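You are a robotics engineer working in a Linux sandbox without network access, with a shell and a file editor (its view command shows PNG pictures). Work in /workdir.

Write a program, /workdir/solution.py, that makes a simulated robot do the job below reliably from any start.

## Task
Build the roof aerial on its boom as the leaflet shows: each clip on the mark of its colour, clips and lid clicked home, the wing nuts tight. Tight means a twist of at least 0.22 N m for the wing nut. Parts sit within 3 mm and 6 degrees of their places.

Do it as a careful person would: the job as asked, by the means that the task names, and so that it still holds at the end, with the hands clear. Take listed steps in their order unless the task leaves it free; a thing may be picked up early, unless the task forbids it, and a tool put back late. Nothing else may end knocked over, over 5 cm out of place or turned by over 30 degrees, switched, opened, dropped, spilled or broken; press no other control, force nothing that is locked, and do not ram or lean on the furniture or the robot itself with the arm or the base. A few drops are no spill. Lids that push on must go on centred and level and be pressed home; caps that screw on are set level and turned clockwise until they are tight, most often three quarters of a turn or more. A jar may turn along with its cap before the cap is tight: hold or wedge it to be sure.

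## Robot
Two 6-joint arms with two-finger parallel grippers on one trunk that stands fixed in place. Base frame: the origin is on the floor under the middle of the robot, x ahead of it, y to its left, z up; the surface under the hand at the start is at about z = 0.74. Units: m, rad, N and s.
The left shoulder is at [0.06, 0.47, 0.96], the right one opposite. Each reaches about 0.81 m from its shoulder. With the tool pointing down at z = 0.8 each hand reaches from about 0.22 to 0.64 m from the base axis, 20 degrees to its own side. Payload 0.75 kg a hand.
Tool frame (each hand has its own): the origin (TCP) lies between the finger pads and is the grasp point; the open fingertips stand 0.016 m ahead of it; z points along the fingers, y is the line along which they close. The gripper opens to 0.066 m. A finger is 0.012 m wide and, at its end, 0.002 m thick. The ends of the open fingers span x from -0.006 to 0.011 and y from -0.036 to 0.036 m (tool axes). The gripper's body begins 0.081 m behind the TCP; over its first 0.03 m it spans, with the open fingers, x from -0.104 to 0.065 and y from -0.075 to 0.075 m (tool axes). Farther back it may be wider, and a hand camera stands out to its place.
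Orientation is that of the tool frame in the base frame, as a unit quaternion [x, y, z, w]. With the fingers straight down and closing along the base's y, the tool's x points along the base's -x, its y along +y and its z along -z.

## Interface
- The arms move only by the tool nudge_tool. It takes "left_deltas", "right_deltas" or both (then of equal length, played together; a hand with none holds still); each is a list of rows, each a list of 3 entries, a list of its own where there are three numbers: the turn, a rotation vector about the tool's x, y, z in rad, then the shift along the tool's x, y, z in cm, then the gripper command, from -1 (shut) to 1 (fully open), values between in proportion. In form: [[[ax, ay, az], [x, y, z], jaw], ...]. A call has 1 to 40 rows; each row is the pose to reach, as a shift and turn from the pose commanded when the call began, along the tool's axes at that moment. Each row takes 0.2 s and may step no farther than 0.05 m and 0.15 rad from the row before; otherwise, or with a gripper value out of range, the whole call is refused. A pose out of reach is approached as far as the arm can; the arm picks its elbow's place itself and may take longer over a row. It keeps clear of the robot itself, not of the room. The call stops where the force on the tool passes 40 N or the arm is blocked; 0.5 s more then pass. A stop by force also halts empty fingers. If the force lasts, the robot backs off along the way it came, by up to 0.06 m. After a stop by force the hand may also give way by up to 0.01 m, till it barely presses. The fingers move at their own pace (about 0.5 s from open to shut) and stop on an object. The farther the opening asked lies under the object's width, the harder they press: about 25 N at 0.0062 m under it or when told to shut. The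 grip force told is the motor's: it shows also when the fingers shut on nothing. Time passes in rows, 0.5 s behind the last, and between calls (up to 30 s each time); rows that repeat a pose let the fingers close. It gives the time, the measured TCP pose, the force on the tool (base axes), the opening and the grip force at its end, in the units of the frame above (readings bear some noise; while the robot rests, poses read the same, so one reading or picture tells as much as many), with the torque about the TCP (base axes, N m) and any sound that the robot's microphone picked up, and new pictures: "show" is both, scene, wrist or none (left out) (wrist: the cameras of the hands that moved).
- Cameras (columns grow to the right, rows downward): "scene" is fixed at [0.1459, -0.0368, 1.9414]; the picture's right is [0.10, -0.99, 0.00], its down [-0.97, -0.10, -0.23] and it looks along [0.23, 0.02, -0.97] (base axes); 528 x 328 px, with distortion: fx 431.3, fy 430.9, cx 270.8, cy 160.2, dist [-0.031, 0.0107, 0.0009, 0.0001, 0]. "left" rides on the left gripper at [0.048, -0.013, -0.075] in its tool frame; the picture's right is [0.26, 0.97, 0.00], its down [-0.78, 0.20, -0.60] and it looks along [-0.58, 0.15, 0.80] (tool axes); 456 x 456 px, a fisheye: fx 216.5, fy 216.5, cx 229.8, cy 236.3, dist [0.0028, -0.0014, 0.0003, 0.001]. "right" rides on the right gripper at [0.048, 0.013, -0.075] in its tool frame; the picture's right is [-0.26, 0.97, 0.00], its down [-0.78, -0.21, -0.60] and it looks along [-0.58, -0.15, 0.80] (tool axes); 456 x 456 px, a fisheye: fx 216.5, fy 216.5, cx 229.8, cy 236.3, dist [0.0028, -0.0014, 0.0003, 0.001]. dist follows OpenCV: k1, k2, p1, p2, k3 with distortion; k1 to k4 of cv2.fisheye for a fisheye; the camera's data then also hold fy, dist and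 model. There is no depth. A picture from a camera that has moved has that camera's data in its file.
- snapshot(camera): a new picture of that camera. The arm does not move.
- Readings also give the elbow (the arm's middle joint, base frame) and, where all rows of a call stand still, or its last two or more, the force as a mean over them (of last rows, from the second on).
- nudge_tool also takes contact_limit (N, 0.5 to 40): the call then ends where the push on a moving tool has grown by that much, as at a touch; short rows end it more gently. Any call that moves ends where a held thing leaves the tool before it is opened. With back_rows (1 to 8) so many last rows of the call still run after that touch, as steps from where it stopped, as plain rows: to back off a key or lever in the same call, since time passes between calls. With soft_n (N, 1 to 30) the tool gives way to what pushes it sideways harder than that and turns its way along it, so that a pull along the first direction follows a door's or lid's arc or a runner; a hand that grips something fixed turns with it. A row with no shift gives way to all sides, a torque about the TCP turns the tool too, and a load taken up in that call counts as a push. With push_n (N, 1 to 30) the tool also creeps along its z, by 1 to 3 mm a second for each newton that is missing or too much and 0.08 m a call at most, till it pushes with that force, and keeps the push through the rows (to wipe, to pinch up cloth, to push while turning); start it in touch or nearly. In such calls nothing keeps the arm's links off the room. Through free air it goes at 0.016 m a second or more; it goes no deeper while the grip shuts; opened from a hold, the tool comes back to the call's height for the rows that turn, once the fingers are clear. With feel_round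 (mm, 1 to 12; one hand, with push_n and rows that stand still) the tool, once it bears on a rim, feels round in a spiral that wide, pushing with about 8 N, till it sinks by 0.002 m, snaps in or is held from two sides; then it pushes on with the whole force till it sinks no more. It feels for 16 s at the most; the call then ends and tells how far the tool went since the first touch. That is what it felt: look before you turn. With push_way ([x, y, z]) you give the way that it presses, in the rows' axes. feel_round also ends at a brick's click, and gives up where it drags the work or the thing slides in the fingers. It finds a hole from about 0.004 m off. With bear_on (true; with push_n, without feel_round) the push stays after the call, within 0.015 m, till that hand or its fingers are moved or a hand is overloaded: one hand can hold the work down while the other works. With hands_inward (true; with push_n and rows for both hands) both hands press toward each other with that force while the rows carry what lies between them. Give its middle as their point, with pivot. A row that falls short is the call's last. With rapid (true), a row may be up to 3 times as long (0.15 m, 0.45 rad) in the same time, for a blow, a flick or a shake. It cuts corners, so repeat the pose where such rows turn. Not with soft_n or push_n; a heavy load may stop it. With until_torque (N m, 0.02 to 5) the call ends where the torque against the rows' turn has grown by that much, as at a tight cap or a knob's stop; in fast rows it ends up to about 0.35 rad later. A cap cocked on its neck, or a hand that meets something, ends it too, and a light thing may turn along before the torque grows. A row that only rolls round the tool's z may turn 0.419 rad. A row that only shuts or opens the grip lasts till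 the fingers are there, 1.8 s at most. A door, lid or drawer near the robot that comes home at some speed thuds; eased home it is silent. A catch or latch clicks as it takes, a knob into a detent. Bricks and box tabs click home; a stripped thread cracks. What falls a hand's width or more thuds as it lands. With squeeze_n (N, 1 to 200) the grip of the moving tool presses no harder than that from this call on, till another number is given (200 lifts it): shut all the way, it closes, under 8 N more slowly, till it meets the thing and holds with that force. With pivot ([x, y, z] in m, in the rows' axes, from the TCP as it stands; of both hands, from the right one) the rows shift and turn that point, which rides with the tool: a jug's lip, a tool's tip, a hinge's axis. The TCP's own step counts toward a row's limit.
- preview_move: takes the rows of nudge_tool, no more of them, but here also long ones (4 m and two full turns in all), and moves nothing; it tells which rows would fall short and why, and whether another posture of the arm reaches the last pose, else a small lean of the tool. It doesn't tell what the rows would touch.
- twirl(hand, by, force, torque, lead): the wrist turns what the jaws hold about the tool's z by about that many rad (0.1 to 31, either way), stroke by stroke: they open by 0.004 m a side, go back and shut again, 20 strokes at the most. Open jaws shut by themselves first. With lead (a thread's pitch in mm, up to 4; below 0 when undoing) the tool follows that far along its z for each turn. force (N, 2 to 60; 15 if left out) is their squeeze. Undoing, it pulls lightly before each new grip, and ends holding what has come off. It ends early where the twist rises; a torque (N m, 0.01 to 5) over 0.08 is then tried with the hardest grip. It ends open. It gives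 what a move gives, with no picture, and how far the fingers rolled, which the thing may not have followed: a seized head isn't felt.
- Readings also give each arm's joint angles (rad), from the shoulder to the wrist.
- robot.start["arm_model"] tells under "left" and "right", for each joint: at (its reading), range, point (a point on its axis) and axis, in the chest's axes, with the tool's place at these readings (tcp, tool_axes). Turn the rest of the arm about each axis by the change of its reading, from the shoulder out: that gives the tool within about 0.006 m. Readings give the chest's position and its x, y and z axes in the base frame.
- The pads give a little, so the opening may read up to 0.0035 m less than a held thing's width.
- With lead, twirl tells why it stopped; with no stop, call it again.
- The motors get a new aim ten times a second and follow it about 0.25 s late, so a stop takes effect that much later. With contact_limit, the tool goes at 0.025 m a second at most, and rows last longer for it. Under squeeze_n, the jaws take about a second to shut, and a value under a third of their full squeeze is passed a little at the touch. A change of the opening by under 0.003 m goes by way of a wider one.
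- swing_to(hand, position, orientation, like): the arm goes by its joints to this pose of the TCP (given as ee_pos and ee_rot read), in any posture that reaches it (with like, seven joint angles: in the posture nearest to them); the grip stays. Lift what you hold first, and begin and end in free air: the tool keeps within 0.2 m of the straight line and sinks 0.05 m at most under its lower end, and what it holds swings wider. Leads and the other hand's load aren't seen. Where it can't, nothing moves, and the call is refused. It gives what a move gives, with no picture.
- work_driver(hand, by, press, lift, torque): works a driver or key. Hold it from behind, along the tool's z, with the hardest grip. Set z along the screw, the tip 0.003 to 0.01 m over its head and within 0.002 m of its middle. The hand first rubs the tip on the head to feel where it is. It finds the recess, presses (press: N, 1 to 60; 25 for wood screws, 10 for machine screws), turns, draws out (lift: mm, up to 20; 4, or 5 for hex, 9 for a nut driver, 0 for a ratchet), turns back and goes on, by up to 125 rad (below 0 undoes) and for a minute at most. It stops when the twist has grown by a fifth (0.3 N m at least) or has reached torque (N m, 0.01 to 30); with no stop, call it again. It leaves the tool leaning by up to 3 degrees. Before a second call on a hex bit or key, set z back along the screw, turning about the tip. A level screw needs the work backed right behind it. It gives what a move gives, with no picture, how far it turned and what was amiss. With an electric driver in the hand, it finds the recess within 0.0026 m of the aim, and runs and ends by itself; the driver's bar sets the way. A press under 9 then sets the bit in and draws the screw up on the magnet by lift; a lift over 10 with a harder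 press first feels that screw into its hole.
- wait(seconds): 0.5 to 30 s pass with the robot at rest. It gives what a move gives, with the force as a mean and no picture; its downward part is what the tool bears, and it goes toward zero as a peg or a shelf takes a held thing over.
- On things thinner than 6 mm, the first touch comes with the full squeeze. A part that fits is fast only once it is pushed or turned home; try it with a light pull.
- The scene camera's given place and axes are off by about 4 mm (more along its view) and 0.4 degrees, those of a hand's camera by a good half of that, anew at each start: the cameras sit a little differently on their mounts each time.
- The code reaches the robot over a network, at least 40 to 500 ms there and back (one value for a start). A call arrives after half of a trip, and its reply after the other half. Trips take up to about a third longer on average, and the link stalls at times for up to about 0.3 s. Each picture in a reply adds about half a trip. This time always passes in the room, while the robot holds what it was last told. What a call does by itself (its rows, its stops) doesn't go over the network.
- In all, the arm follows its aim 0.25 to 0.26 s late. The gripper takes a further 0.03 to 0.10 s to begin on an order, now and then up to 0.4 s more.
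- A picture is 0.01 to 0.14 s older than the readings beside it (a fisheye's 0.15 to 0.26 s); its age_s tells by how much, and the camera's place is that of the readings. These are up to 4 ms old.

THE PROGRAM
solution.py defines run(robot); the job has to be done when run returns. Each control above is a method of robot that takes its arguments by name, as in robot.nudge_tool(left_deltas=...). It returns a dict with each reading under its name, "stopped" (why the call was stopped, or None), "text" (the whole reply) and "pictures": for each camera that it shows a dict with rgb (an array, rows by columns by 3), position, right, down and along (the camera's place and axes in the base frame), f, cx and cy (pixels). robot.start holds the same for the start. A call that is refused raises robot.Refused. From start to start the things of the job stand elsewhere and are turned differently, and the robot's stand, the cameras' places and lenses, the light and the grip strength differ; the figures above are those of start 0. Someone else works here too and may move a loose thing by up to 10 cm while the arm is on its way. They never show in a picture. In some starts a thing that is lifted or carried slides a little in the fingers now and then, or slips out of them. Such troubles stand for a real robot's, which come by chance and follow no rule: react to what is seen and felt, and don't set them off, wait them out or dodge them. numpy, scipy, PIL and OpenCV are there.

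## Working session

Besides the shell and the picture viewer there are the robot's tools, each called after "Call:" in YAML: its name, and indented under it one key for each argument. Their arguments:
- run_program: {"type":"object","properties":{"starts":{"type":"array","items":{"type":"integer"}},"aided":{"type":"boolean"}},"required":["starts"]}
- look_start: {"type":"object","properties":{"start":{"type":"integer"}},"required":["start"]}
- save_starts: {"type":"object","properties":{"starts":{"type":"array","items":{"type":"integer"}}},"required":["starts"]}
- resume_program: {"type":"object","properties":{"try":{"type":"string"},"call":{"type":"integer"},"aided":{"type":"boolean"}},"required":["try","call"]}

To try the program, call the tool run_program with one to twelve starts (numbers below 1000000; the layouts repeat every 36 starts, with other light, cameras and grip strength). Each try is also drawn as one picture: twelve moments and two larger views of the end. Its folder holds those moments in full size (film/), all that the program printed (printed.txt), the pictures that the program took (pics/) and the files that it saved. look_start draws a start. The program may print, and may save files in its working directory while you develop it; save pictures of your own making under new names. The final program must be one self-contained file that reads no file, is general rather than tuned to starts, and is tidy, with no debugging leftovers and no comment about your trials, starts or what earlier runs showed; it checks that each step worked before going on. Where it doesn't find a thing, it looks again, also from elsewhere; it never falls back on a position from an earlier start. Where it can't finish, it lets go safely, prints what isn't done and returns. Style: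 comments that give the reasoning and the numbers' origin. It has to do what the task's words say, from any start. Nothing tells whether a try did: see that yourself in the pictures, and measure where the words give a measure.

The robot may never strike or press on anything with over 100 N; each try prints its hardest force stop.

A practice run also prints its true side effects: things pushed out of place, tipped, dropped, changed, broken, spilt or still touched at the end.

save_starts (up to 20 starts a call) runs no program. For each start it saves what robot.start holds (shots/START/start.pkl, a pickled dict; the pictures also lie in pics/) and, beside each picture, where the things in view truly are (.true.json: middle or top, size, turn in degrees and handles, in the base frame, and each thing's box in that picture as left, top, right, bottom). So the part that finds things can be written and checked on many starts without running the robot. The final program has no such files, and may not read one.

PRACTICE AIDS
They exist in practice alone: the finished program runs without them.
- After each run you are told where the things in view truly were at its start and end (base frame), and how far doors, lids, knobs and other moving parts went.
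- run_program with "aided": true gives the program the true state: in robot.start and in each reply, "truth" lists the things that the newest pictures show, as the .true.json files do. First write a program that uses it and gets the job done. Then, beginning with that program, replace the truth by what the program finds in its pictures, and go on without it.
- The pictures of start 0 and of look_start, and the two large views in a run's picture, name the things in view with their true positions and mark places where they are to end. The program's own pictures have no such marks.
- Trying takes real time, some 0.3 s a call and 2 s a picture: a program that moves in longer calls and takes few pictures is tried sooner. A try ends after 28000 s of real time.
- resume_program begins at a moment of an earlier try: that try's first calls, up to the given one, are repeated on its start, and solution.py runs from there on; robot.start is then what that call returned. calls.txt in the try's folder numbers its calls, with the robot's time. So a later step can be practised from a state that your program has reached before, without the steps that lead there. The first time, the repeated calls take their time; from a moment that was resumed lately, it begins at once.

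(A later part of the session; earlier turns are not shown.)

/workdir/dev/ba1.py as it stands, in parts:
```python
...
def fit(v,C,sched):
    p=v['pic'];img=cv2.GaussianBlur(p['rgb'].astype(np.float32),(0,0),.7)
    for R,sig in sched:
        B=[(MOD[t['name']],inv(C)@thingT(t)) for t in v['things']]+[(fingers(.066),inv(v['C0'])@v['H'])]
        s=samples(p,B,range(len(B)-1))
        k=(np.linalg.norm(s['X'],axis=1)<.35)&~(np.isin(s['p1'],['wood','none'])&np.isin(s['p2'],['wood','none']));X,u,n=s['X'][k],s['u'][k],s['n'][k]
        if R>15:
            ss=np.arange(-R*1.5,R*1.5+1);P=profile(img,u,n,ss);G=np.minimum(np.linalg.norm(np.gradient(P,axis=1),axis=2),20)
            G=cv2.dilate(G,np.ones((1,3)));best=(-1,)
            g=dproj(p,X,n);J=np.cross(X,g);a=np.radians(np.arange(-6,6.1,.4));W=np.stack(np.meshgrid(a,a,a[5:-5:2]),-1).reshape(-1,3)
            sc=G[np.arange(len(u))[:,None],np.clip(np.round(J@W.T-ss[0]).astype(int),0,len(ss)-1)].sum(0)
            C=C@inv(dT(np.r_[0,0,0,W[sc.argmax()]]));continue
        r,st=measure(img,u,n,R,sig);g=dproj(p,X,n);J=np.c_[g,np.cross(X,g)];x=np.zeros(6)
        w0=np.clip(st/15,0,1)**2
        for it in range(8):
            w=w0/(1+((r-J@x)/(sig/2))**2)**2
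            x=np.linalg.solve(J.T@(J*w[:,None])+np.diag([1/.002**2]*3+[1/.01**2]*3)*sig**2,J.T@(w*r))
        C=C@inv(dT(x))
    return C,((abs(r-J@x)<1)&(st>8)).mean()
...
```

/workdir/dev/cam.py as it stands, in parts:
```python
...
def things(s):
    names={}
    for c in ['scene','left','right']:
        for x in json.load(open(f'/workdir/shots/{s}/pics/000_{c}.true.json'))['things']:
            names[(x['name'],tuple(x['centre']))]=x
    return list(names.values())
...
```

```bash
cd /workdir/dev && sed -i 's/axis=1)<.35)/axis=1)<.8)/' ba1.py && cat col2.py && time python3 col.py && python3 col2.py
```

```text
import pickle,numpy as np
np.set_printoptions(suppress=True,precision=2,linewidth=200)
D=pickle.load(open('../tmp/col.pkl','rb'))
def f(c):
    l=np.log(c+8.);return np.stack([l.mean(-1),l[...,0]-l[...,2],l[...,1]-(l[...,0]+l[...,2])/2],-1)
M=f(np.array([e['med'] for e in D]));print(len(D),'table med',M.mean(0),M.std(0),M.min(0),M.max(0))
for m in sorted(set(k for e in D for k in e)-{'med'}):
    X=np.vstack([f(e[m])-f(e['med']) for e in D if m in e])
    print('%-9s'%m,len(X),'med',np.median(X,0),'5%',np.percentile(X,5,0),'95%',np.percentile(X,95,0))
left [ 47.5744 -12.6913 -74.9368] [0.2616 0.3315 0.1689] [-0.5441 -0.4177  1.2639] [1.3955 1.1279 0.7651]
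cam-ee [0.1713 0.1654 0.1573] cam-q [0.2413 0.3206 0.274 ] ee-q [0.2608 0.2797 0.2815] tool [ 0.1229  0.0511 -0.1859]
right [ 47.7933  12.7477 -76.0282] [0.5541 0.4507 0.2116] [-0.4483 -0.5817  1.7586] [1.4101 1.3919 0.8601]
cam-ee [0.2747 0.2854 0.1805] cam-q [0.3582 0.4242 0.3259] ee-q [0.2623 0.3278 0.2767] tool [-0.0031 -0.023  -0.1924]
68 table med [4.67 0.51 0.01] [0.18 0.06 0.02] [ 4.36  0.37 -0.07] [5.17 0.63 0.04]
alu       9649 med [ 0.77 -0.5  -0.01] 5% [ 0.4  -0.57 -0.03] 95% [ 0.94 -0.43  0.01]
alu_s     1076 med [-0.14 -0.05 -0.  ] 5% [-0.28 -0.17 -0.03] 95% [0.05 0.05 0.02]
black     2286 med [-0.38 -0.46 -0.02] 5% [-0.68 -0.51 -0.04] 95% [-0.15 -0.39  0.  ]
black_s   385 med [-1.09 -0.29 -0.03] 5% [-1.42 -0.45 -0.07] 95% [-0.79 -0.07  0.02]
blue      68 med [-0.14 -1.54 -0.07] 5% [-0.39 -1.68 -0.09] 95% [-0.03 -1.36 -0.02]
blue_s    24 med [-0.48 -1.22 -0.14] 5% [-1.01 -1.42 -0.19] 95% [-0.31 -0.76 -0.08]
board     31 med [-0.35 -0.6   0.28] 5% [-0.47 -0.67  0.23] 95% [-0.26 -0.56  0.41]
brass     332 med [0.25 0.11 0.2 ] 5% [-0.25 -0.24  0.12] 95% [0.46 0.25 0.24]
green     400 med [-0.12 -0.68  0.63] 5% [-0.3  -0.73  0.56] 95% [ 0.03 -0.61  0.68]
green_s   31 med [-0.8  -0.41  0.53] 5% [-0.93 -0.53  0.39] 95% [-0.48 -0.31  0.66]
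grey      2425 med [ 0.37 -0.49 -0.  ] 5% [ 0.21 -0.51 -0.01] 95% [ 0.6  -0.45  0.01]
grey_s    6 med [-0.23 -0.38 -0.  ] 5% [-0.48 -0.41 -0.02] 95% [-0.12 -0.33  0.01]
hole      441 med [-0.04 -0.42 -0.  ] 5% [-1.02 -0.58 -0.07] 95% [ 0.68 -0.08  0.11]
orange    497 med [0.12 0.87 0.08] 5% [-0.09  0.53 -0.01] 95% [0.29 1.12 0.16]
orange_s  49 med [-0.42  1.05  0.1 ] 5% [-0.99  0.64 -0.04] 95% [-0.26  1.28  0.17]
purple    371 med [ 0.1  -0.74 -0.54] 5% [-0.1  -0.79 -0.59] 95% [ 0.3  -0.69 -0.47]
purple_s  35 med [-0.52 -0.62 -0.49] 5% [-1.02 -0.75 -0.6 ] 95% [-0.25 -0.5  -0.3 ]
red       278 med [-0.16  0.7  -0.49] 5% [-0.36  0.53 -0.54] 95% [-0.06  0.81 -0.43]
red_s     22 med [-0.83  0.75 -0.38] 5% [-1.42  0.34 -0.48] 95% [-0.53  0.94 -0.23]
rod       10342 med [ 0.58 -0.43 -0.01] 5% [ 0.15 -0.52 -0.03] 95% [ 0.87 -0.3   0.01]
steel     1272 med [ 0.19 -0.37 -0.01] 5% [-0.12 -0.45 -0.02] 95% [ 0.5  -0.22  0.01]
steel_s   21 med [-0.31 -0.18 -0.01] 5% [-0.64 -0.36 -0.02] 95% [-0.02 -0.1   0.02]
table     20400 med [0. 0. 0.] 5% [-0.29 -0.05 -0.02] 95% [0.23 0.06 0.02]
white     231 med [ 0.71 -0.4   0.01] 5% [ 0.61 -0.48  0.  ] 95% [ 0.82 -0.35  0.03]
white_s   50 med [ 0.19 -0.33  0.01] 5% [-0.28 -0.39 -0.01] 95% [ 0.47 -0.27  0.02]
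wood      12164 med [-0.31  0.07  0.02] 5% [-0.59 -0.03 -0.01] 95% [-0.05  0.15  0.05]
wood_s    888 med [-0.39  0.18  0.03] 5% [-0.96  0.01 -0.  ] 95% [-0.09  0.33  0.07]
yellow    136 med [0.19 0.79 0.46] 5% [0.02 0.36 0.33] 95% [0.39 1.04 0.57]
yellow_s  30 med [-0.37  0.99  0.5 ] 5% [-0.68  0.5   0.28] 95% [-0.05  1.37  0.66]
real	0m35.137s
user	0m31.523s
sys	0m3.126s
```

```bash
mkdir -p /workdir/src && cd /workdir/src && cat > 10_geometry.py <<'E'
"""Builds the roof aerial on its boom, in the order of the leaflet.

The arms' own readings are some degrees off, while the pegs and studs allow about a
millimetre. So everything is measured by the hand cameras: a solid model of each part
is fitted to the edges in the pictures, and one Kalman filter keeps the parts' poses
together with the errors of the arms. A part that cannot be taken to its seat with
one grip is set down on a bare patch of the table and taken anew, by either hand.

Poses are 4 x 4 matrices. Lengths are in metres, except in the drawings of the parts.
"""
import itertools

import cv2
import numpy as np
from scipy.spatial.transform import Rotation

MM = 0.001
DEGREE = np.pi / 180
TABLE = 0.74


# ---------------------------------------------------------------- poses

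inv = np.linalg.inv
norm = np.linalg.norm


def pose(shift=(0, 0, 0), turn=(0, 0, 0)):
    matrix = np.eye(4)
    matrix[:3, :3] = cv2.Rodrigues(np.array(turn, float))[0]
    matrix[:3, 3] = shift
    return matrix


def about_z(angle):
    return pose(turn=(0, 0, angle))


def raised(matrix, height):
    return pose((0, 0, height)) @ matrix


def apply(matrix, points):
    return points @ matrix[:3, :3].T + matrix[:3, 3]


def nudged(matrix, step):
    """The pose moved by a step (shift, then rotation vector) in its own axes."""
    return matrix @ pose(step[:3], step[3:])


def step_between(first, second):
    matrix = inv(first) @ second
    return np.r_[matrix[:3, 3], Rotation.from_matrix(matrix[:3, :3]).as_rotvec()]


def adjoint(matrix):
    """Converts a small step in the pose's own axes into one in the outer frame."""
    axes, origin = matrix[:3, :3], matrix[:3, 3]
    return np.block([[axes, np.cross(origin, axes.T).T], [np.zeros((3, 3)), axes]])


def doubt(millimetres, degrees):
    """Standard deviations of a pose, along and about its own axes."""
    return np.r_[np.ones(3) * millimetres * MM, np.ones(3) * degrees * DEGREE]


FINGERS_DOWN = pose(turn=(0, np.pi, 0))


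# ---------------------------------------------------------------- solids

def loft(first, second, paint):
    """A convex solid between two outlines with equally many corners, given in mm."""
    return np.array(first, float) * MM, np.array(second, float) * MM, paint


def prism(outline, axis, low, high, paint):
    outline = np.array(outline, float)
    return loft(np.insert(outline, axis, low, 1), np.insert(outline, axis, high, 1), paint)


def rectangle(x0, x1, y0, y1, z):
    return [(x0, y0, z), (x1, y0, z), (x1, y1, z), (x0, y1, z)]


def box(x0, x1, y0, y1, z0, z1, paint):
    return loft(rectangle(x0, x1, y0, y1, z0), rectangle(x0, x1, y0, y1, z1), paint)


def rod(start, end, radius, paint):
    along = np.subtract(end, start) / norm(np.subtract(end, start))
    across = np.cross(along, (0, 1, 0) if abs(along[2]) > 0.9 else (0, 0, 1))
    angles = np.arange(16)[:, None] * np.pi / 8
    ring = radius * (np.cos(angles) * across + np.sin(angles) * np.cross(along, across))
    return loft(start + ring, end + ring, paint)


def hole(y, z, radius):
    return rod((0, y, z - 0.1), (0, y, z + 0.02), radius, 'hole')


class Shape:
    """Convex solids, kept as planes (to cast rays) and as edges (to fit pictures)."""

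    def __init__(self, solids):
        self.solids = solids
        normals, offsets, starts, ends, faces, firsts = [], [], [], [], [], [0]
        for low, high, _ in solids:
            count, i = len(low), np.arange(len(low))
            low_next, high_next = np.roll(low, -1, 0), np.roll(high, -1, 0)
            normal = np.vstack([np.cross(low_next - high, high_next - low),
                                np.cross(low[1] - low[0], low[2] - low[0]),
                                np.cross(high[1] - high[0], high[2] - high[0])])
            on_face = np.vstack([(low + high + low_next + high_next) / 4, low[0], high[0]])
            outward = np.sign(((on_face - (low + high).mean(0) / 2) * normal).sum(1))
            normal *= (outward / norm(normal, axis=1))[:, None]
            normals.append(normal)
            offsets.append((normal * on_face).sum(1))
            starts += [low, low, high]
            ends += [high, low_next, high_next]
            faces += [firsts[-1] + np.c_[i, other]
                      for other in ((i - 1) % count, i * 0 + count, i * 0 + count + 1)]
            firsts.append(firsts[-1] + count + 2)
        self.normals, self.offsets = np.vstack(normals), np.concatenate(offsets)
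        self.starts, self.ends, self.faces = np.vstack(starts), np.vstack(ends), np.vstack(faces)
        self.firsts = firsts[:-1]
        self.owners = np.repeat(np.arange(len(solids)), np.diff(firsts))
        self.paints = np.array([solid[2] for solid in solids])
        self.low, self.high = self.starts.min(0), self.starts.max(0)

    def cast(self, origin, rays):
        """The rays that come near: their numbers, and the range, paint and normal they hit."""
        with np.errstate(all='ignore'):
            near, far = np.sort([(self.low - origin) / rays, (self.high - origin) / rays], axis=0)
            chosen = np.flatnonzero(np.maximum(near.max(1), 0) < far.min(1))
            slope = rays[chosen] @ self.normals.T
            ranges = (self.offsets - self.normals @ origin) / slope
        entries = np.where(slope < 0, ranges, -np.inf)
        enter = np.maximum.reduceat(entries, self.firsts, 1)
        leave = np.minimum.reduceat(np.where(slope >= 0, ranges, np.inf), self.firsts, 1)
        enter = np.where((enter < leave) & (enter > 0), enter, np.inf)
        solid = enter.argmin(1)
        face = np.where(self.owners == solid[:, None], entries, -np.inf).argmax(1)
        return chosen, enter.min(1), self.paints[solid], self.normals[face]

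    def edges(self, eye):
        """Points, 0.5 mm apart, on the outlines and creases facing the eye; their steps."""
        facing = (self.normals @ eye > self.offsets)[self.faces]
        creased = self.normals[self.faces].prod(1).sum(1) < 0.9
        span = self.ends - self.starts
        shown = (facing.sum(1) == 1) | facing.all(1) & creased
        counts = np.round(norm(span, axis=1) / (0.5 * MM)).astype(int) * shown
        edge = np.repeat(np.arange(len(span)), counts)
        along = np.arange(len(edge)) - (np.cumsum(counts) - counts)[edge] + 0.5
        steps = span[edge] / counts[edge, None]
        return self.starts[edge] + steps * along[:, None], steps


# ---------------------------------------------------------------- the kit
# Drawings in mm, measured in close pictures. Each part is drawn the way it sits on the
# boom: x across the boom, y along it toward the studs, z up from the part's foot. The
# polished rods are drawn as thin as they look, for their flanks mirror the table.

COLOURS = ('red', 'orange', 'yellow', 'green', 'blue', 'purple', 'white')
MARKS = {'black': 60, **{colour: -44 * i for i, colour in enumerate(COLOURS)}}
STUD_TOPS = {264: 75, 180: 75, 122: 66}
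SIDES = (1, -1)


def boom_solids():
    solids = [box(-9, 9, -280, 280, 30, 48, 'alloy')]
    solids += [box(-9, 9, s * 280, s * 282, 30, 48, 'black') for s in SIDES]
    solids += [rod((0, y, 47), (0, y, top), 2.8, 'steel') for y, top in STUD_TOPS.items()]
    for colour, y in MARKS.items():
        solids += [box(s * 3.5, s * 9.1, y - 6, y + 6, 40, 48.1, colour) for s in SIDES]
        solids.append(hole(y, 48, 2))
    return solids


def cradle_solids():
    posts = ((-292, -276), (-161, -147), (88, 102), (262, 292))
    return [box(-22, 22, -292, 292, 0, 10, 'wood')] + [
        box(-18, 18, y0, y1, 10, 42, 'wood') for y0, y1 in posts]


def legs(half_length, paint):
    return [box(s * 9.3, s * 14.4, -half_length, half_length, 0, 12, paint) for s in SIDES]


def director_solids(colour):
    reach = 92 - 4 * COLOURS.index(colour)
    return legs(8, colour) + [box(-14.4, 14.4, -8, 8, 12, 27, colour),
                              rod((-reach, 0, 21.3), (reach, 0, 21.3), 2.8, 'chrome')]


def dipole_solids():
    solids = legs(15, 'black') + [box(-25, 25, -20, 20, 12, 24.5, 'black'),
                                  box(-16, 16, -11, 11, 24, 25.6, 'board')]
    for s in SIDES:
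        bend = [(s * (104.5 + 14 * np.sin(a)), s * 14 * np.cos(a), 18.5)
                for a in np.linspace(0, np.pi, 6)]
        course = [(-s * 104.5, s * 14, 18.5)] + bend
        solids += [rod(a, b, 2.2, 'chrome') for a, b in itertools.pairwise(course)]
        solids += [box(s * 21.4, s * 25, -20, 20, 24, 36, 'black'),
                   box(-25, 25, s * 16.4, s * 20, 24, 36, 'black')]
    return solids


def lid_solids():
    return [box(-25, 25, -20, 20, 6.3, 14.6, 'grey'), box(-21, 21, -16, 16, 0, 6.3, 'grey'),
            rod((0, 0, 14), (0, 0, 25), 4.5, 'chrome')]


def saddle_solids():
    solids = [box(-16, 16, -6, 6, 0, 5.7, 'black')]
    for s in SIDES:
        half = [(s * y, z) for y, z in ((6, 0), (55, 0), (55, 16), (20, 16), (6, 5.7))]
        solids += [prism(half, 0, -16, 16, 'black'), hole(s * 42, 16, 3.2)]
    return solids


def strap_solids():
    solids = [box(-13, 13, -9.1, 9.1, 12, 15, 'brass')]
    for s in SIDES:
        slope = [(s * y, z) for y, z in ((9.1, 15), (20.3, 3), (19.3, 0), (8.1, 12))]
        solids += [prism(slope, 0, -13, 13, 'brass'), hole(s * 42, 3, 3.2),
                   box(-13, 13, s * 19.3, s * 55, 0, 3, 'brass')]
    return solids


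def reflector_solids():
    return legs(13, 'black') + [box(-14.4, 14.4, -13, 13, 12, 18, 'black'),
                                box(-150, 150, -13, 13, 18, 21, 'alloy'), hole(0, 21, 3.3)]


def nut_solids():
    wing = ((5.9, 2.1), (16.5, 10.5), (16.6, 19.1), (14.1, 21.8), (9, 20.3), (5.9, 11.4))
    return [rod((0, 0, 0), (0, 0, 10), 7.6, 'steel'), hole(0, 10, 3)] + [
        prism([(s * y, z) for y, z in wing], 0, -2, 2, 'steel') for s in SIDES]


def finger_solids(opening, sections, paint):
    """Both fingers in the tool frame; a section's y counts outward from the pad."""
    solids = []
    for s in SIDES:
        pad = opening / MM / 2
        outlines = [rectangle(x0, x1, s * (pad + y0), s * (pad + y1), z)
                    for x0, x1, y0, y1, z in sections]
        solids += [loft(a, b, paint) for a, b in itertools.pairwise(outlines)]
    return solids


# The tapered ends as the camera sees them, and a slightly larger cover of the whole finger.
FINGER_ENDS = ((-1.8, 8.2, 0, 2, 15.7), (-21.6, 19.2, 5.5, 26.1, -40))
FINGER_COVER = ((-2.6, 9, -0.6, 2.8, 16.5), (-23, 20.5, 3.5, 27, -40), (-23, 33, 4, 34, -50),
                (-23, 33, 4, 34, -81))


# ---------------------------------------------------------------- arm geometry
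# From robot.start["arm_model"]: waist, shoulder and elbow, then a wrist whose three axes
# meet. The left arm counts its rolls the other way round.

HANDS = {'left': -1, 'right': 1}
UPPER_ARM, FOREARM, HAND_LENGTH = (0.06, 0, 0.30), 0.30, 0.1995
ELBOW_STRAIGHT = np.arctan2(UPPER_ARM[0], UPPER_ARM[2])


def shoulder(hand):
    return np.array([0.06, -0.47 * HANDS[hand], 0.96])


def joint_axes(hand):
    roll, pitch = (0, 0, HANDS[hand]), (0, 1, 0)
    return np.array([roll, pitch, pitch, roll, pitch, roll])


def joint_frames(hand, angles):
    """The frame of each joint; the last one is the tool's."""
    still = (0, 0, 0)
    links = (shoulder(hand), still, UPPER_ARM, (0, 0, FOREARM), still, (0, 0, HAND_LENGTH))
    steps = map(pose, links, joint_axes(hand) * angles[:, None])
    return list(itertools.accumulate(steps, np.matmul))


def tool_pose(hand, angles):
    return joint_frames(hand, angles)[-1]


def joint_twists(hand, angles):
    """Columns: the step that a turn of each joint gives the tool, in the base frame."""
    return np.transpose([adjoint(frame)[:, 3:] @ axis for frame, axis
                         in zip(joint_frames(hand, angles), joint_axes(hand))])


def joint_angles(hand, poses):
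    """Elbow-up angles for one tool pose or an array of them; NaN beyond the reach."""
    side, upper = HANDS[hand], norm(UPPER_ARM)
    wrist = poses[..., :3, 3] - HAND_LENGTH * poses[..., :3, 2] - shoulder(hand)
    x, y, z = np.moveaxis(wrist, -1, 0)
    cosine = (x * x + y * y + z * z - upper ** 2 - FOREARM ** 2) / (2 * upper * FOREARM)
    bend = np.arccos(np.where(abs(cosine) < 1, cosine, np.nan))
    waist = np.arctan2(y, x)
    lean = (np.arctan2(np.hypot(x, y), z)
            - np.arctan2(FOREARM * np.sin(bend), upper + FOREARM * np.cos(bend)))

    def mix(angle, first, second):
        cos, sin = np.cos(angle)[..., None], np.sin(angle)[..., None]
        return cos * first + sin * second, cos * second - sin * first

    # The rows of the tool's orientation as seen from the forearm.
    outward, row_y = mix(waist, poses[..., 0, :3], poses[..., 1, :3])
    row_z, row_x = mix(lean + bend, poses[..., 2, :3], outward)
    return np.stack([side * waist, lean - ELBOW_STRAIGHT, bend + ELBOW_STRAIGHT,
                     side * np.arctan2(row_y[..., 2], row_x[..., 2]),
                     np.arccos(np.clip(row_z[..., 2], -1, 1)),
                     side * np.arctan2(row_z[..., 1], -row_z[..., 0])], -1)


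def joint_loads(angles):
    """The arm's own weight on each joint, as about 1 with the arm stretched out."""
    slope = angles[1] + angles[2]
    hand = np.sin(slope + angles[4])
    elbow = np.sin(slope) + 0.2 * hand
    return np.array([0, (1.8 * np.sin(angles[1] + ELBOW_STRAIGHT) + elbow) / 2.3, elbow,
                     0, hand, 0])


E
cat > 20_pictures.py <<'E'
# ---------------------------------------------------------------- pictures
# A pixel's tone is (brightness, red against blue, green against both), in logarithms and
# counted from the table's tone, which takes out the light and the camera's colour cast.
# Each paint has its middle tone and its spread, sampled under many lights.

PAINTS = {
    'table': ((-0.1, 0.02, 0), (0.9, 0.17, 0.07)),
    'red': ((-0.3, 0.62, -0.43), (1.5, 0.55, 0.22)),
    'orange': ((0, 0.92, 0.07), (1.3, 0.52, 0.17)),
    'yellow': ((0.1, 0.80, 0.46), (1.3, 0.75, 0.26)),
    'green': ((-0.3, -0.58, 0.56), (1.4, 0.45, 0.30)),
    'blue': ((-0.3, -1.35, -0.09), (1.4, 0.55, 0.22)),
    'purple': ((-0.1, -0.70, -0.49), (1.4, 0.42, 0.27)),
    'white': ((0.6, -0.38, 0.01), (0.65, 0.20, 0.10)),
    'alloy': ((0.75, -0.50, 0), (0.65, 0.25, 0.10)),
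    'chrome': ((0.6, -0.45, 0), (0.7, 0.25, 0.10)),
    'grey': ((0.3, -0.48, 0), (0.5, 0.20, 0.10)),
    'steel': ((0.2, -0.42, 0), (0.7, 0.25, 0.10)),
    'black': ((-0.8, -0.42, -0.01), (0.85, 0.27, 0.12)),
    'board': ((-0.5, -0.60, 0.36), (1.0, 0.35, 0.22)),
    'brass': ((0.15, 0.10, 0.21), (0.8, 0.42, 0.11)),
}
MIRRORS = ('alloy', 'brass')
WOOD_TONE = (0.51, 0.01)
IMAGE_CIRCLE = 230


def sample(image, pixels, how=cv2.INTER_LINEAR):
    return cv2.remap(image, pixels.astype(np.float32), None, how)


def cast(scene, rays):
    """Range, paint and normal of what camera rays hit among (shape, pose) pairs."""
    ranges = np.full(len(rays), np.inf)
    paints = np.full(len(rays), '', 'U8')
    normals = np.zeros((len(rays), 3))
    for shape, place in scene:
        chosen, reach, paint, normal = shape.cast(inv(place)[:3, 3], rays @ place[:3, :3])
        nearer = reach < ranges[chosen]
        chosen = chosen[nearer]
        ranges[chosen], paints[chosen] = reach[nearer], paint[nearer]
        normals[chosen] = normal[nearer] @ place[:3, :3].T
    return ranges, paints, normals


class View:
    """One picture of a hand's fisheye camera, with the readings that go with it."""

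    def __init__(self, arm, picture):
        self.arm, self.angles, self.opening = arm, arm.angles, arm.opening
        self.focal = np.array([picture['f'], picture['fy']])
        self.centre = np.array([picture['cx'], picture['cy']])
        self.bulge = np.r_[picture['dist'][::-1], 1]
        self.rgb = cv2.GaussianBlur(picture['rgb'].astype(np.float32), (0, 0), 0.6)
        self.fingers = Shape(finger_solids(self.opening, FINGER_COVER, 'finger'))
        red, green, blue = cv2.split(np.log(self.rgb + 8))
        tones = cv2.merge([(red + green + blue) / 3, red - blue, green - (red + blue) / 2])
        wooden = (abs(tones[..., 1:] - WOOD_TONE) < (0.22, 0.12)).all(2)
        self.tones = tones - np.median(tones[wooden], axis=0)

    def project(self, points):
        x, y, z = np.moveaxis(points, -1, 0)
        radius = np.hypot(x, y) + 1e-12
        angle = np.arctan2(radius, z)
        scale = angle * np.polyval(self.bulge, angle * angle) / radius
        return points[..., :2] * scale[..., None] * self.focal + self.centre

    def rays(self, pixels):
        flat = (pixels - self.centre) / self.focal
        angle = radius = norm(flat, axis=1) + 1e-12
        for _ in range(3):
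            angle = radius / np.polyval(self.bulge, angle * angle)
        return np.c_[flat * (np.sin(angle) / radius)[:, None], np.cos(angle)]

    def shows(self, pixels):
        inside = ((pixels > 4) & (pixels < np.array(self.rgb.shape[1::-1]) - 5)).all(-1)
        return inside & (norm(pixels - self.centre, axis=-1) < IMAGE_CIRCLE)

    def likeness(self, paint):
        """From 0 to 1 for each pixel: how much it looks like the paint."""
        middle, spread = np.float32(PAINTS[paint])
        return 1 / (1 + (((self.tones - middle) / spread) ** 2 @ np.ones(3, np.float32)) ** 2)


class Outline:
    """Points on those edges of a shape that a view should show, with the paint each side."""

    def __init__(self, view, shape, place, others):
        self.view = view
        points, steps = shape.edges(inv(place)[:3, 3])
        pixels = view.project(apply(place, points))
        along = view.project(apply(place, points + steps)) - pixels
        length = norm(along, axis=1) + 1e-9
        # A point every 2.5 pixels: nearer ones would only repeat each other.
        kept = (np.diff(np.cumsum(np.r_[0, length]) // 2.5) > 0) & view.shows(pixels)
        points, pixels = points[kept], pixels[kept]
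        across = (along / length[:, None])[kept, ::-1] * (1, -1)
        seen = apply(place, points)
        depth = norm(seen, axis=1)
        rays = np.vstack([seen / depth[:, None], view.rays(pixels - across),
                          view.rays(pixels + across)])
        ranges, paints, normals = cast([(shape, place)] + others, rays)
        ranges, paints = ranges.reshape(3, -1), paints.reshape(3, -1)[1:]
        normals = normals.reshape(3, -1, 3)[1:]
        hidden = ((ranges[0] < depth - 0.4 * MM) | (ranges.min(0) < depth - 6 * MM)
                  | (paints == 'finger').any(0))
        # The cradle looks like the table, and so do the metal flanks that mirror it.
        paints[(paints == 'wood') | np.isin(paints, MIRRORS) & (normals @ place[:3, 2] < 0.3)] = ''
        creased = (normals.prod(0).sum(1) < 0.9) & ~np.isin(paints[0], ('', 'chrome'))
        kept = ~hidden & ((paints[0] != paints[1]) | creased)
        self.points, self.across, self.paints = points[kept], across[kept], paints[:, kept]

    def pixels(self, place):
        return self.view.project(apply(place, self.points))

    def flow(self, place):
        """How each point moves in the picture for each component of a step of the shape."""
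        moved = [self.pixels(nudged(place, 1e-6 * unit)) for unit in np.eye(6)]
        return np.stack(moved - self.pixels(place), -1) * 1e6

    def contrast(self, pixels, blur):
        """For each row of pixel places: how well the paints change there as drawn."""
        score, total = np.zeros(len(pixels)), 1e-9
        for paint in sorted(PAINTS.keys() & set(self.paints.ravel())):
            side = (self.paints[1] == paint) * 1 - (self.paints[0] == paint)
            chosen = np.flatnonzero(side)
            if len(chosen):
                # By the root of their number, so that small marks count beside long edges.
                weight = np.sqrt(len(chosen))
                chosen = chosen[::len(chosen) // 100 + 1]
                image = cv2.GaussianBlur(self.view.likeness(paint), (0, 0), 0.7 * blur)
                inward = (self.across * side[:, None])[chosen] * (blur + 0.5)
                score += weight * (sample(image, pixels[:, chosen] + inward)
                                   - sample(image, pixels[:, chosen] - inward)).mean(1)
                total += weight
        return score / total

    def gaps(self, place, spread):
        """How far across each point the likeliest edge lies, and how strong that is."""
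        offsets = np.arange(-np.ceil(2 * spread) - 1, np.ceil(2 * spread) + 1.1, 0.5)
        line = self.pixels(place)[:, None] + self.across[:, None] * offsets[:, None]
        along = self.across[:, None, ::-1] * (1, -1)
        profile = sum(sample(self.view.rgb, line + k * along, cv2.INTER_CUBIC) for k in (-1, 0, 1))
        slope = norm(profile[:, 2:] - profile[:, :-2], axis=2) / 3
        before, here, after, offsets = slope[:, :-2], slope[:, 1:-1], slope[:, 2:], offsets[2:-2]
        peaks = np.where((here >= before) & (here >= after), here, 0)
        best = (np.minimum(peaks, 30) * np.exp(-0.5 * (offsets / spread) ** 2)).argmax(1)
        rows = np.arange(len(best))
        before, here, after = before[rows, best], peaks[rows, best], after[rows, best]
        summit = np.clip((before - after) / np.minimum(before - 2 * here + after, -1e-6), -1, 1)
        return offsets[best] + 0.25 * summit, here


def match_paints(outline, place, covariance):
    """Searches the likely poses, from coarse to fine, for the one whose paints fit best."""
    chance = np.random.default_rng(0)
    flow, stiffness = outline.flow(place), inv(covariance)
    best, spread = np.zeros(6), covariance
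    for _ in range(6):
        sway = np.sqrt(np.einsum('nij,jk,nik->n', flow, spread, flow).mean())
        if sway < 1:
            break
        steps = best + chance.normal(size=(int(np.clip(200 * sway, 500, 5000)), 6)) @ (
            np.linalg.cholesky(spread).T)
        steps[0] = best
        turns = Rotation.from_rotvec(steps[:, 3:]).as_matrix()
        points = outline.points @ turns.transpose(0, 2, 1) + steps[:, None, :3]
        score = outline.contrast(outline.view.project(apply(place, points)),
                                 np.clip(sway / 4, 1, 4))
        score *= np.exp(-0.01 * ((steps @ stiffness) * steps).sum(1))
        leaders = steps[np.argsort(-score)[:20]]
        best = leaders[0]
        spread = (leaders - best).T @ (leaders - best) / 40 + 0.02 * spread
    return nudged(place, best)


class Fit:
    """A shape's pose in the camera's frame, fitted to a view from an uncertain guess."""

    def __init__(self, view, shape, guess, covariance, others):
        self.support = self.contrast = 0
        outline = Outline(view, shape, guess, others)
        self.in_sight = len(outline.points) >= 15
        if not self.in_sight:
            return
        painted = np.isin(outline.paints, list(PAINTS)).any()
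        place = match_paints(outline, guess, covariance) if painted else guess
        outline = Outline(view, shape, place, others)
        if len(outline.points) < 12:
            return
        stiffness = inv(covariance)
        for spread in (2, 1.5, 1, 1) if painted else (6, 4, 3, 2, 1.5, 1):
            gaps, strength = outline.gaps(place, spread)
            slopes = np.einsum('ni,nij->nj', outline.across, outline.flow(place))
            step = step_between(guess, place)
            wanted = gaps + slopes @ step
            for _ in range(4):
                # Faint edges count less, and those far from the others' verdict hardly at all.
                weight = (np.minimum(strength / 12, 1) / (1 + (gaps / spread) ** 2) / spread) ** 2
                self.information = slopes.T @ (slopes * weight[:, None])
                self.pull = slopes.T @ (weight * wanted)
                step = np.linalg.solve(self.information + stiffness, self.pull)
                gaps = wanted - slopes @ step
            place = nudged(guess, step)
        # The drawings are good to about 0.5 mm, which is over a pixel from close by.
        slack = max(1, 0.5 * MM * view.focal[0] / norm(place[:3, 3]))
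        self.support = np.mean((abs(gaps) < slack) & (strength > 5))
        self.contrast = outline.contrast(outline.pixels(place)[None], 1)[0] if painted else 1
        self.outline, self.place, self.step = outline, place, step

    @property
    def good(self):
        return self.support > 0.5 and self.contrast > 0.2


E
cat > 30_belief.py <<'E'
# ---------------------------------------------------------------- what is believed

class Belief:
    """A Kalman filter over the errors of both arms and the poses of all things."""

    def __init__(self):
        self.values, self.covariance = np.zeros(0), np.zeros((0, 0))

    def add(self, deviations):
        count = len(deviations)
        slot = slice(len(self.values), len(self.values) + count)
        self.values = np.pad(self.values, (0, count))
        self.covariance = np.pad(self.covariance, (0, count))
        self.fade(slot, deviations)
        return slot

    def fade(self, slot, deviations, kept=0.0):
        """Forgets what was learnt about some values, all of it or all but a share."""
        self.values[slot] *= kept
        self.covariance[slot] *= kept
        self.covariance[:, slot] *= kept
        self.loosen(slot, np.sqrt(1 - kept ** 2) * np.array(deviations))

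    def loosen(self, slot, deviations):
        self.covariance[slot, slot] += np.diag(np.square(deviations))

    def spread(self, slopes):
        return slopes @ self.covariance @ slopes.T

    def learn(self, slopes, fit, floor):
        """Takes in a fit, which is trusted no further than the floor however sharp it is."""
        spread = self.spread(slopes) + np.diag(floor ** 2)
        gain = self.covariance @ slopes.T @ inv(np.eye(6) + fit.information @ spread)
        self.values += gain @ fit.pull
        self.covariance -= gain @ fit.information @ (slopes @ self.covariance)
        self.covariance = (self.covariance + self.covariance.T) / 2


class Frame:
    """An uncertain pose that rides on another frame, on a hand or on the room (None)."""

    def __init__(self, belief):
        self.belief, self.slot = belief, belief.add(np.zeros(6))
        self.carrier = self.anchor = None

    def put(self, carrier, anchor, deviations):
        self.carrier, self.anchor = carrier, anchor
        self.belief.fade(self.slot, deviations)

    def loosen(self, deviations):
        self.belief.loosen(self.slot, deviations)

    @property
    def local(self):
        return nudged(self.anchor, self.belief.values[self.slot])

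    @property
    def pose(self):
        return self.carrier.pose @ self.local if self.carrier else self.local

    def slopes(self):
        """How the pose moves in the base frame with each value of the belief."""
        slopes = self.carrier.slopes() if self.carrier else np.zeros((6, len(self.belief.values)))
        slopes[:, self.slot] += adjoint(self.pose)
        return slopes


class TrueHand:
    """Where a hand truly is, given its joint readings and what is known of their errors."""

    # In rad for each joint, from pictures of known things: a fixed offset, bending under
    # the arm's weight, a rest that changes with the posture, and the encoders' steps.
    OFFSET = (0.015, 0.015, 0.015, 0.04, 0.04, 0.04)
    BENDING = (0, 0.01, 0.01, 0, 0.01, 0)
    WANDER = (0.001, 0.001, 0.0015, 0.003, 0.003, 0.003)
    ROUNDING = (0.0006,) * 6

    def __init__(self, belief, name, angles):
        self.belief, self.name, self.angles = belief, name, angles
        self.offset, self.bending = belief.add(self.OFFSET), belief.add(self.BENDING)
        self.wander, self.rounding = belief.add(self.WANDER), belief.add(self.ROUNDING)
        self.mount = Frame(belief)
        self.mount.put(None, pose(shoulder(name)), doubt(4, 0.3))

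    def read(self, angles):
        travel = norm(angles - self.angles)
        if travel > 0:
            self.belief.fade(self.wander, self.WANDER, kept=np.exp(-travel / 0.8))
            self.belief.fade(self.rounding, self.ROUNDING)
        self.angles = angles

    def errors(self, angles):
        values = self.belief.values
        return (values[self.offset] + values[self.bending] * joint_loads(angles)
                + values[self.wander] + values[self.rounding])

    @property
    def stand(self):
        return self.mount.pose @ inv(self.mount.anchor)

    def pose_at(self, angles):
        return self.stand @ tool_pose(self.name, angles + self.errors(angles))

    @property
    def pose(self):
        return self.pose_at(self.angles)

    def angles_for(self, target):
        """The readings at which the hand truly has the target pose."""
        true = joint_angles(self.name, inv(self.stand) @ target)
        return true - self.errors(true - self.errors(true))

    def slopes(self):
        slopes = self.mount.slopes()
        twists = joint_twists(self.name, self.angles + self.errors(self.angles))
        slopes[:, self.offset] = slopes[:, self.wander] = slopes[:, self.rounding] = twists
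        slopes[:, self.bending] = twists * joint_loads(self.angles)
        return slopes


E
cat > 40_arm.py <<'E'
# ---------------------------------------------------------------- moving an arm

class Setback(Exception):
    """A step did not go as meant; the part is to be looked for and tried anew."""


WIDE_OPEN = 0.066


class Arm:
    """Moves one arm by its joints, making up for their sag and friction."""

    def __init__(self, robot, name, belief):
        self.robot, self.name = robot, name
        self.take_readings(robot.start)
        self.hand = TrueHand(belief, name, self.angles)
        self.ways = np.zeros(6)
        self.asked_opening = WIDE_OPEN
        self.load = None
        picture = robot.start['pictures'][name]
        axes = np.transpose([picture['right'], picture['down'], picture['along']])
        told = pose(picture['position'], Rotation.from_matrix(axes).as_rotvec())
        self.camera = Frame(belief)
        self.camera.put(self.hand, inv(tool_pose(name, self.angles)) @ told, doubt(1.5, 0.3))

    def take_readings(self, reply):
        # The third of the seven angles belongs to no joint.
        self.angles = np.delete(reply[self.name + '_joint angles'], 2)
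        self.opening = reply[self.name + '_grip_width']
        self.force = np.array(reply[self.name + '_contact_force'])
        self.torque = np.array(reply[self.name + '_torque'])

    def aim(self, angles, ways):
        """The pose to command so that joints coming these ways stop at these angles.

        Measured by moving to and fro: each joint stops short by its friction, and the
        shoulder and the elbow also sag under their load (rad).
        """
        load = joint_loads(angles)[1]
        friction = np.array([0.003, 0.005 + 0.017 * load, 0.008, 0.003, 0.0045, 0.0035])
        sag = np.array([0, 0.025 * load, 0.005, 0, 0, 0])
        return tool_pose(self.name, angles - sag + friction * ways)

    def course(self, waypoints, pace):
        """Commanded poses through joint waypoints, the first being the present one."""
        here = self.angles
        aims = [self.aim(here, self.ways)]
        for goal in waypoints:
            # Under half a step of the encoders a joint is as near as it can be told.
            moving = abs(goal - here) > 0.0008
            goal = np.where(moving, goal, here)
            self.ways = np.where(moving, np.sign(goal - here), self.ways)
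            fine = [self.aim(angles, self.ways) for angles in np.linspace(here, goal, 9)]
            steps = np.array([step_between(a, b) for a, b in itertools.pairwise(fine)])
            rows = 8 * max(norm(steps[:, :3], axis=1).max() / pace,
                           norm(steps[:, 3:], axis=1).max() / 0.135)
            if norm(step_between(aims[-1], fine[0])) > 0.002:
                aims.append(fine[0])
            aims += [self.aim(angles, self.ways)
                     for angles in np.linspace(here, goal, int(rows) + 2)[1:]]
            here = goal
        return aims

    def play(self, aims, **options):
        """Sends commanded poses as rows, 40 to a call, and gives the last reply."""
        jaw = 2 * self.asked_opening / WIDE_OPEN - 1
        for first in range(0, len(aims) - 1, 40):
            steps = [step_between(aims[first], aim) for aim in aims[first + 1:first + 41]]
            rows = [[step[3:].tolist(), (step[:3] * 100).tolist(), jaw] for step in steps]
            reply = self.robot.nudge_tool(**{self.name + '_deltas': rows}, **options)
            self.take_readings(reply)
            self.hand.read(self.angles)
            if reply['stopped']:
                self.ways = np.zeros(6)
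                break
        return reply

    def follow(self, waypoints, pace=0.04):
        aims = self.course(waypoints, pace)
        reply = self.play(aims + aims[-1:])
        if reply['stopped']:
            raise Setback(reply['stopped'])
        return reply

    def line(self, start, target):
        """Joint waypoints, 15 mm apart at most, along a straight line of the true hand."""
        step = step_between(start, target)
        shares = np.linspace(0, 1, int(norm(step[:3]) / 0.015) + 2)[1:]
        return [self.hand.angles_for(nudged(start, share * step)) for share in shares]

    def slide(self, target, pace=0.01):
        waypoints = self.line(self.hand.pose, target)
        if np.isnan(waypoints).any():
            raise Setback('out of reach')
        return self.follow(waypoints, pace)

    def settle(self, target, pace=0.01, within=0.7 * MM):
        """Goes straight to a pose in free air and corrects what the joints fell short by."""
        for _ in range(4):
            self.slide(target, pace)
            miss = step_between(self.hand.pose, target)
            if norm(miss[:3]) < within and norm(miss[3:]) < 0.5 * DEGREE:
                break

    def set_opening(self, opening):
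        self.asked_opening = float(np.clip(opening, 0, WIDE_OPEN))
        return self.play([np.eye(4)] * 5)

    def view(self):
        return View(self, self.robot.snapshot(camera=self.name)['pictures'][self.name])


E
python3 - <<'E'
import pickle
L=pickle.load(open('/workdir/runs/007_start0/log.pkl','rb'))
for t,k,o in L:
    if t.startswith('shut mast sad'): print(o['text'][:1500]);print([k for k in o]);print(o['truth'][:2])
E
```

```text
clock: 71.4
left_ee_pos: [0.5383, 0.4974, 0.7581]
left_ee_rot: [0.044, 0.999, -0.007, 0.003]
left_contact_force: [-0.5, 0.1, 5.8]
left_mean force: [0.45, 0.35, 4.11]
left_torque: [-0.06, 0.09, 0.03]
left_grip_width: 0.0312
left_finger_force: 25.1
left_joint angles: [-0.063, 0.726, 0.0, 1.518, 0.019, 0.894, -0.164]
left_elbow: [0.303, 0.485, 1.1449]
right_ee_pos: [0.3484, 0.0443, 0.9495]
right_ee_rot: [0.504, 0.501, 0.498, -0.498]
right_contact_force: [-0.9, 0.4, 0.1]
right_mean force: [-0.2, -0.05, -0.01]
right_torque: [0.02, -0.01, -0.03]
right_grip_width: 0.066
right_finger_force: 0.1
right_joint angles: [0.829, 0.614, 0.0, 1.777, 2.243, 1.035, 0.564]
right_elbow: [0.2099, -0.306, 1.1709]
left joints allow a turn about the tool's z of: [2.793, -3.142]
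chest position: [-0.0002, -0.0002, 0.9601]
chest axes: [[1.0, 0.0, 0.0001], [0.0, 1.0, 0.0001], [-0.0001, -0.0001, 1.0]]
['stopped', 'text', 'clock', 'left_ee_pos', 'left_ee_rot', 'left_contact_force', 'left_mean force', 'left_torque', 'left_grip_width', 'left_finger_force', 'left_joint angles', 'left_elbow', 'right_ee_pos', 'right_ee_rot', 'right_contact_force', 'right_mean force', 'right_torque', 'right_grip_width', 'right_finger_force', 'right_joint angles', 'right_elbow', "left joints allow a turn about the tool's z of", 'chest position', 'chest axes', 'truth', 'pictures']
[{'name': 'flat reflector', 'centre': [0.34, 0.206, 0.75], 'size': [0.026, 0.3, 0.021], 'yaw': -15.0, 'tilt': 0, 'foot_top_z': [0.74, 0.761]}, {'name': 'mast saddle', 'centre': [0.535, 0.497, 0.748], 'size': [0.11, 0.032, 0.016], 'yaw': -6.0, 'tilt': 0, 'foot_top_z': [0.74, 0.756]}]
```

```bash
cd /workdir/src && sed -i 's/self.load = None/self.held = None/' 40_arm.py && cat > ../dev/logwrap.py <<'E'


# ---- dev only
import pickle, time, traceback
np.set_printoptions(suppress=True, precision=1, linewidth=200)
class Logged:
    def __init__(s, robot):
        s.r = robot; s.start = robot.start; s.Refused = robot.Refused; s.log = [('start', {}, dict(robot.start))]; s.truth = list(robot.start.get('truth', []))
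    def __getattr__(s, name):
        def f(**kw):
            o = getattr(s.r, name)(**kw); s.log.append((name, kw, dict(o)))
            if o.get('pictures'):
                for t in o.get('truth', []):
                    c = [k for k, x in enumerate(s.truth) if x['name'] == t['name']]
                    d = [norm(np.subtract(s.truth[k]['centre'], t['centre'])) for k in c]
                    if not c or t['name'] == 'wing nut' and len(c) < 3 and min(d) > .01: s.truth.append(t)
                    else: s.truth[c[int(np.argmin(d))]] = t
            return o
        return f
def true_pose(t): return pose((t['centre'][0], t['centre'][1], TABLE if 'boom' in t['name'] else t['centre'][2] - t['size'][2] / 2), (0, 0, np.radians(t['yaw'] + 90)))
_run = run
def run(robot):
    global LOG
    LOG = Logged(robot); t0 = time.process_time()
    try: _run(LOG)
    except Exception: traceback.print_exc(); print(traceback.format_exc()[-600:])
    finally:
        if not hasattr(robot, 'replay'): pickle.dump(LOG.log, open('log.pkl', 'wb'))
        print('calls', len(LOG.log), 'pics', sum(len(o.get('pictures') or ()) for _, _, o in LOG.log), 'cpu %.0f' % (time.process_time() - t0))
E
cat > ../dev/x1.py <<'E'
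def survey_poses(hand):
    near = [(0.36, y, 0) for y in (0.68, 0.5, 0.32, 0.12)]
    far = [(0.54, y, 20) for y in (0.14, 0.32, 0.5, 0.68)]
    for x, y, tilt in near + far:
        side = -HANDS[hand]
        yield pose((x, side * y, 0.96), (0, 0, side * (y - 0.47))) @ pose(turn=(0, -tilt * DEGREE, 0)) @ FINGERS_DOWN

def run(robot):
    belief = Belief(); arms = [Arm(robot, h, belief) for h in HANDS]
    park = lambda a: a.follow([joint_angles(a.name, pose((0.3, -0.55 * HANDS[a.name], 1.0)) @ FINGERS_DOWN)])
    for a in arms: park(a)
    for a in arms:
        for p in survey_poses(a.name):
            q = joint_angles(a.name, p); a.follow([q]); a.view()
        print(a.name, (a.angles - q) * 1e3)
        park(a)
E
cat > ../dev/mk.sh <<'E'
#!/bin/bash
# mk.sh [experiment]: dev build with logging
cd /workdir; cat src/[0-9]*.py $(for f in "$@"; do echo dev/$f.py; done) dev/logwrap.py > solution.py; python3 -c "import ast;ast.parse(open('solution.py').read())"
E
chmod +x ../dev/mk.sh; ../dev/mk.sh x1; cd ..; python3 -c "
from solution import *
np.set_printoptions(precision=2)
for p in survey_poses('right'): q=joint_angles('right',p);print(q,abs(tool_pose('right',q)-p).max()<1e-9)"; df -h /workdir | tail -1
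```

```text
[-0.61  0.07  1.82  0.    1.25 -0.4 ] True
[-0.1  -0.13  2.06  0.    1.21 -0.07] True
[ 0.46 -0.02  1.94 -0.    1.22  0.31] True
[ 0.86  0.38  1.38 -0.    1.38  0.51] True
[ 0.64  0.6   1.06 -0.11  1.15  0.34] True
[ 0.33  0.3   1.54 -0.07  0.95  0.21] True
[-0.07  0.23  1.65  0.02  0.91 -0.05] True
[-0.44  0.37  1.43  0.09  1.   -0.27] True
/dev/vda        252G  1.8G   80G   3% /
```

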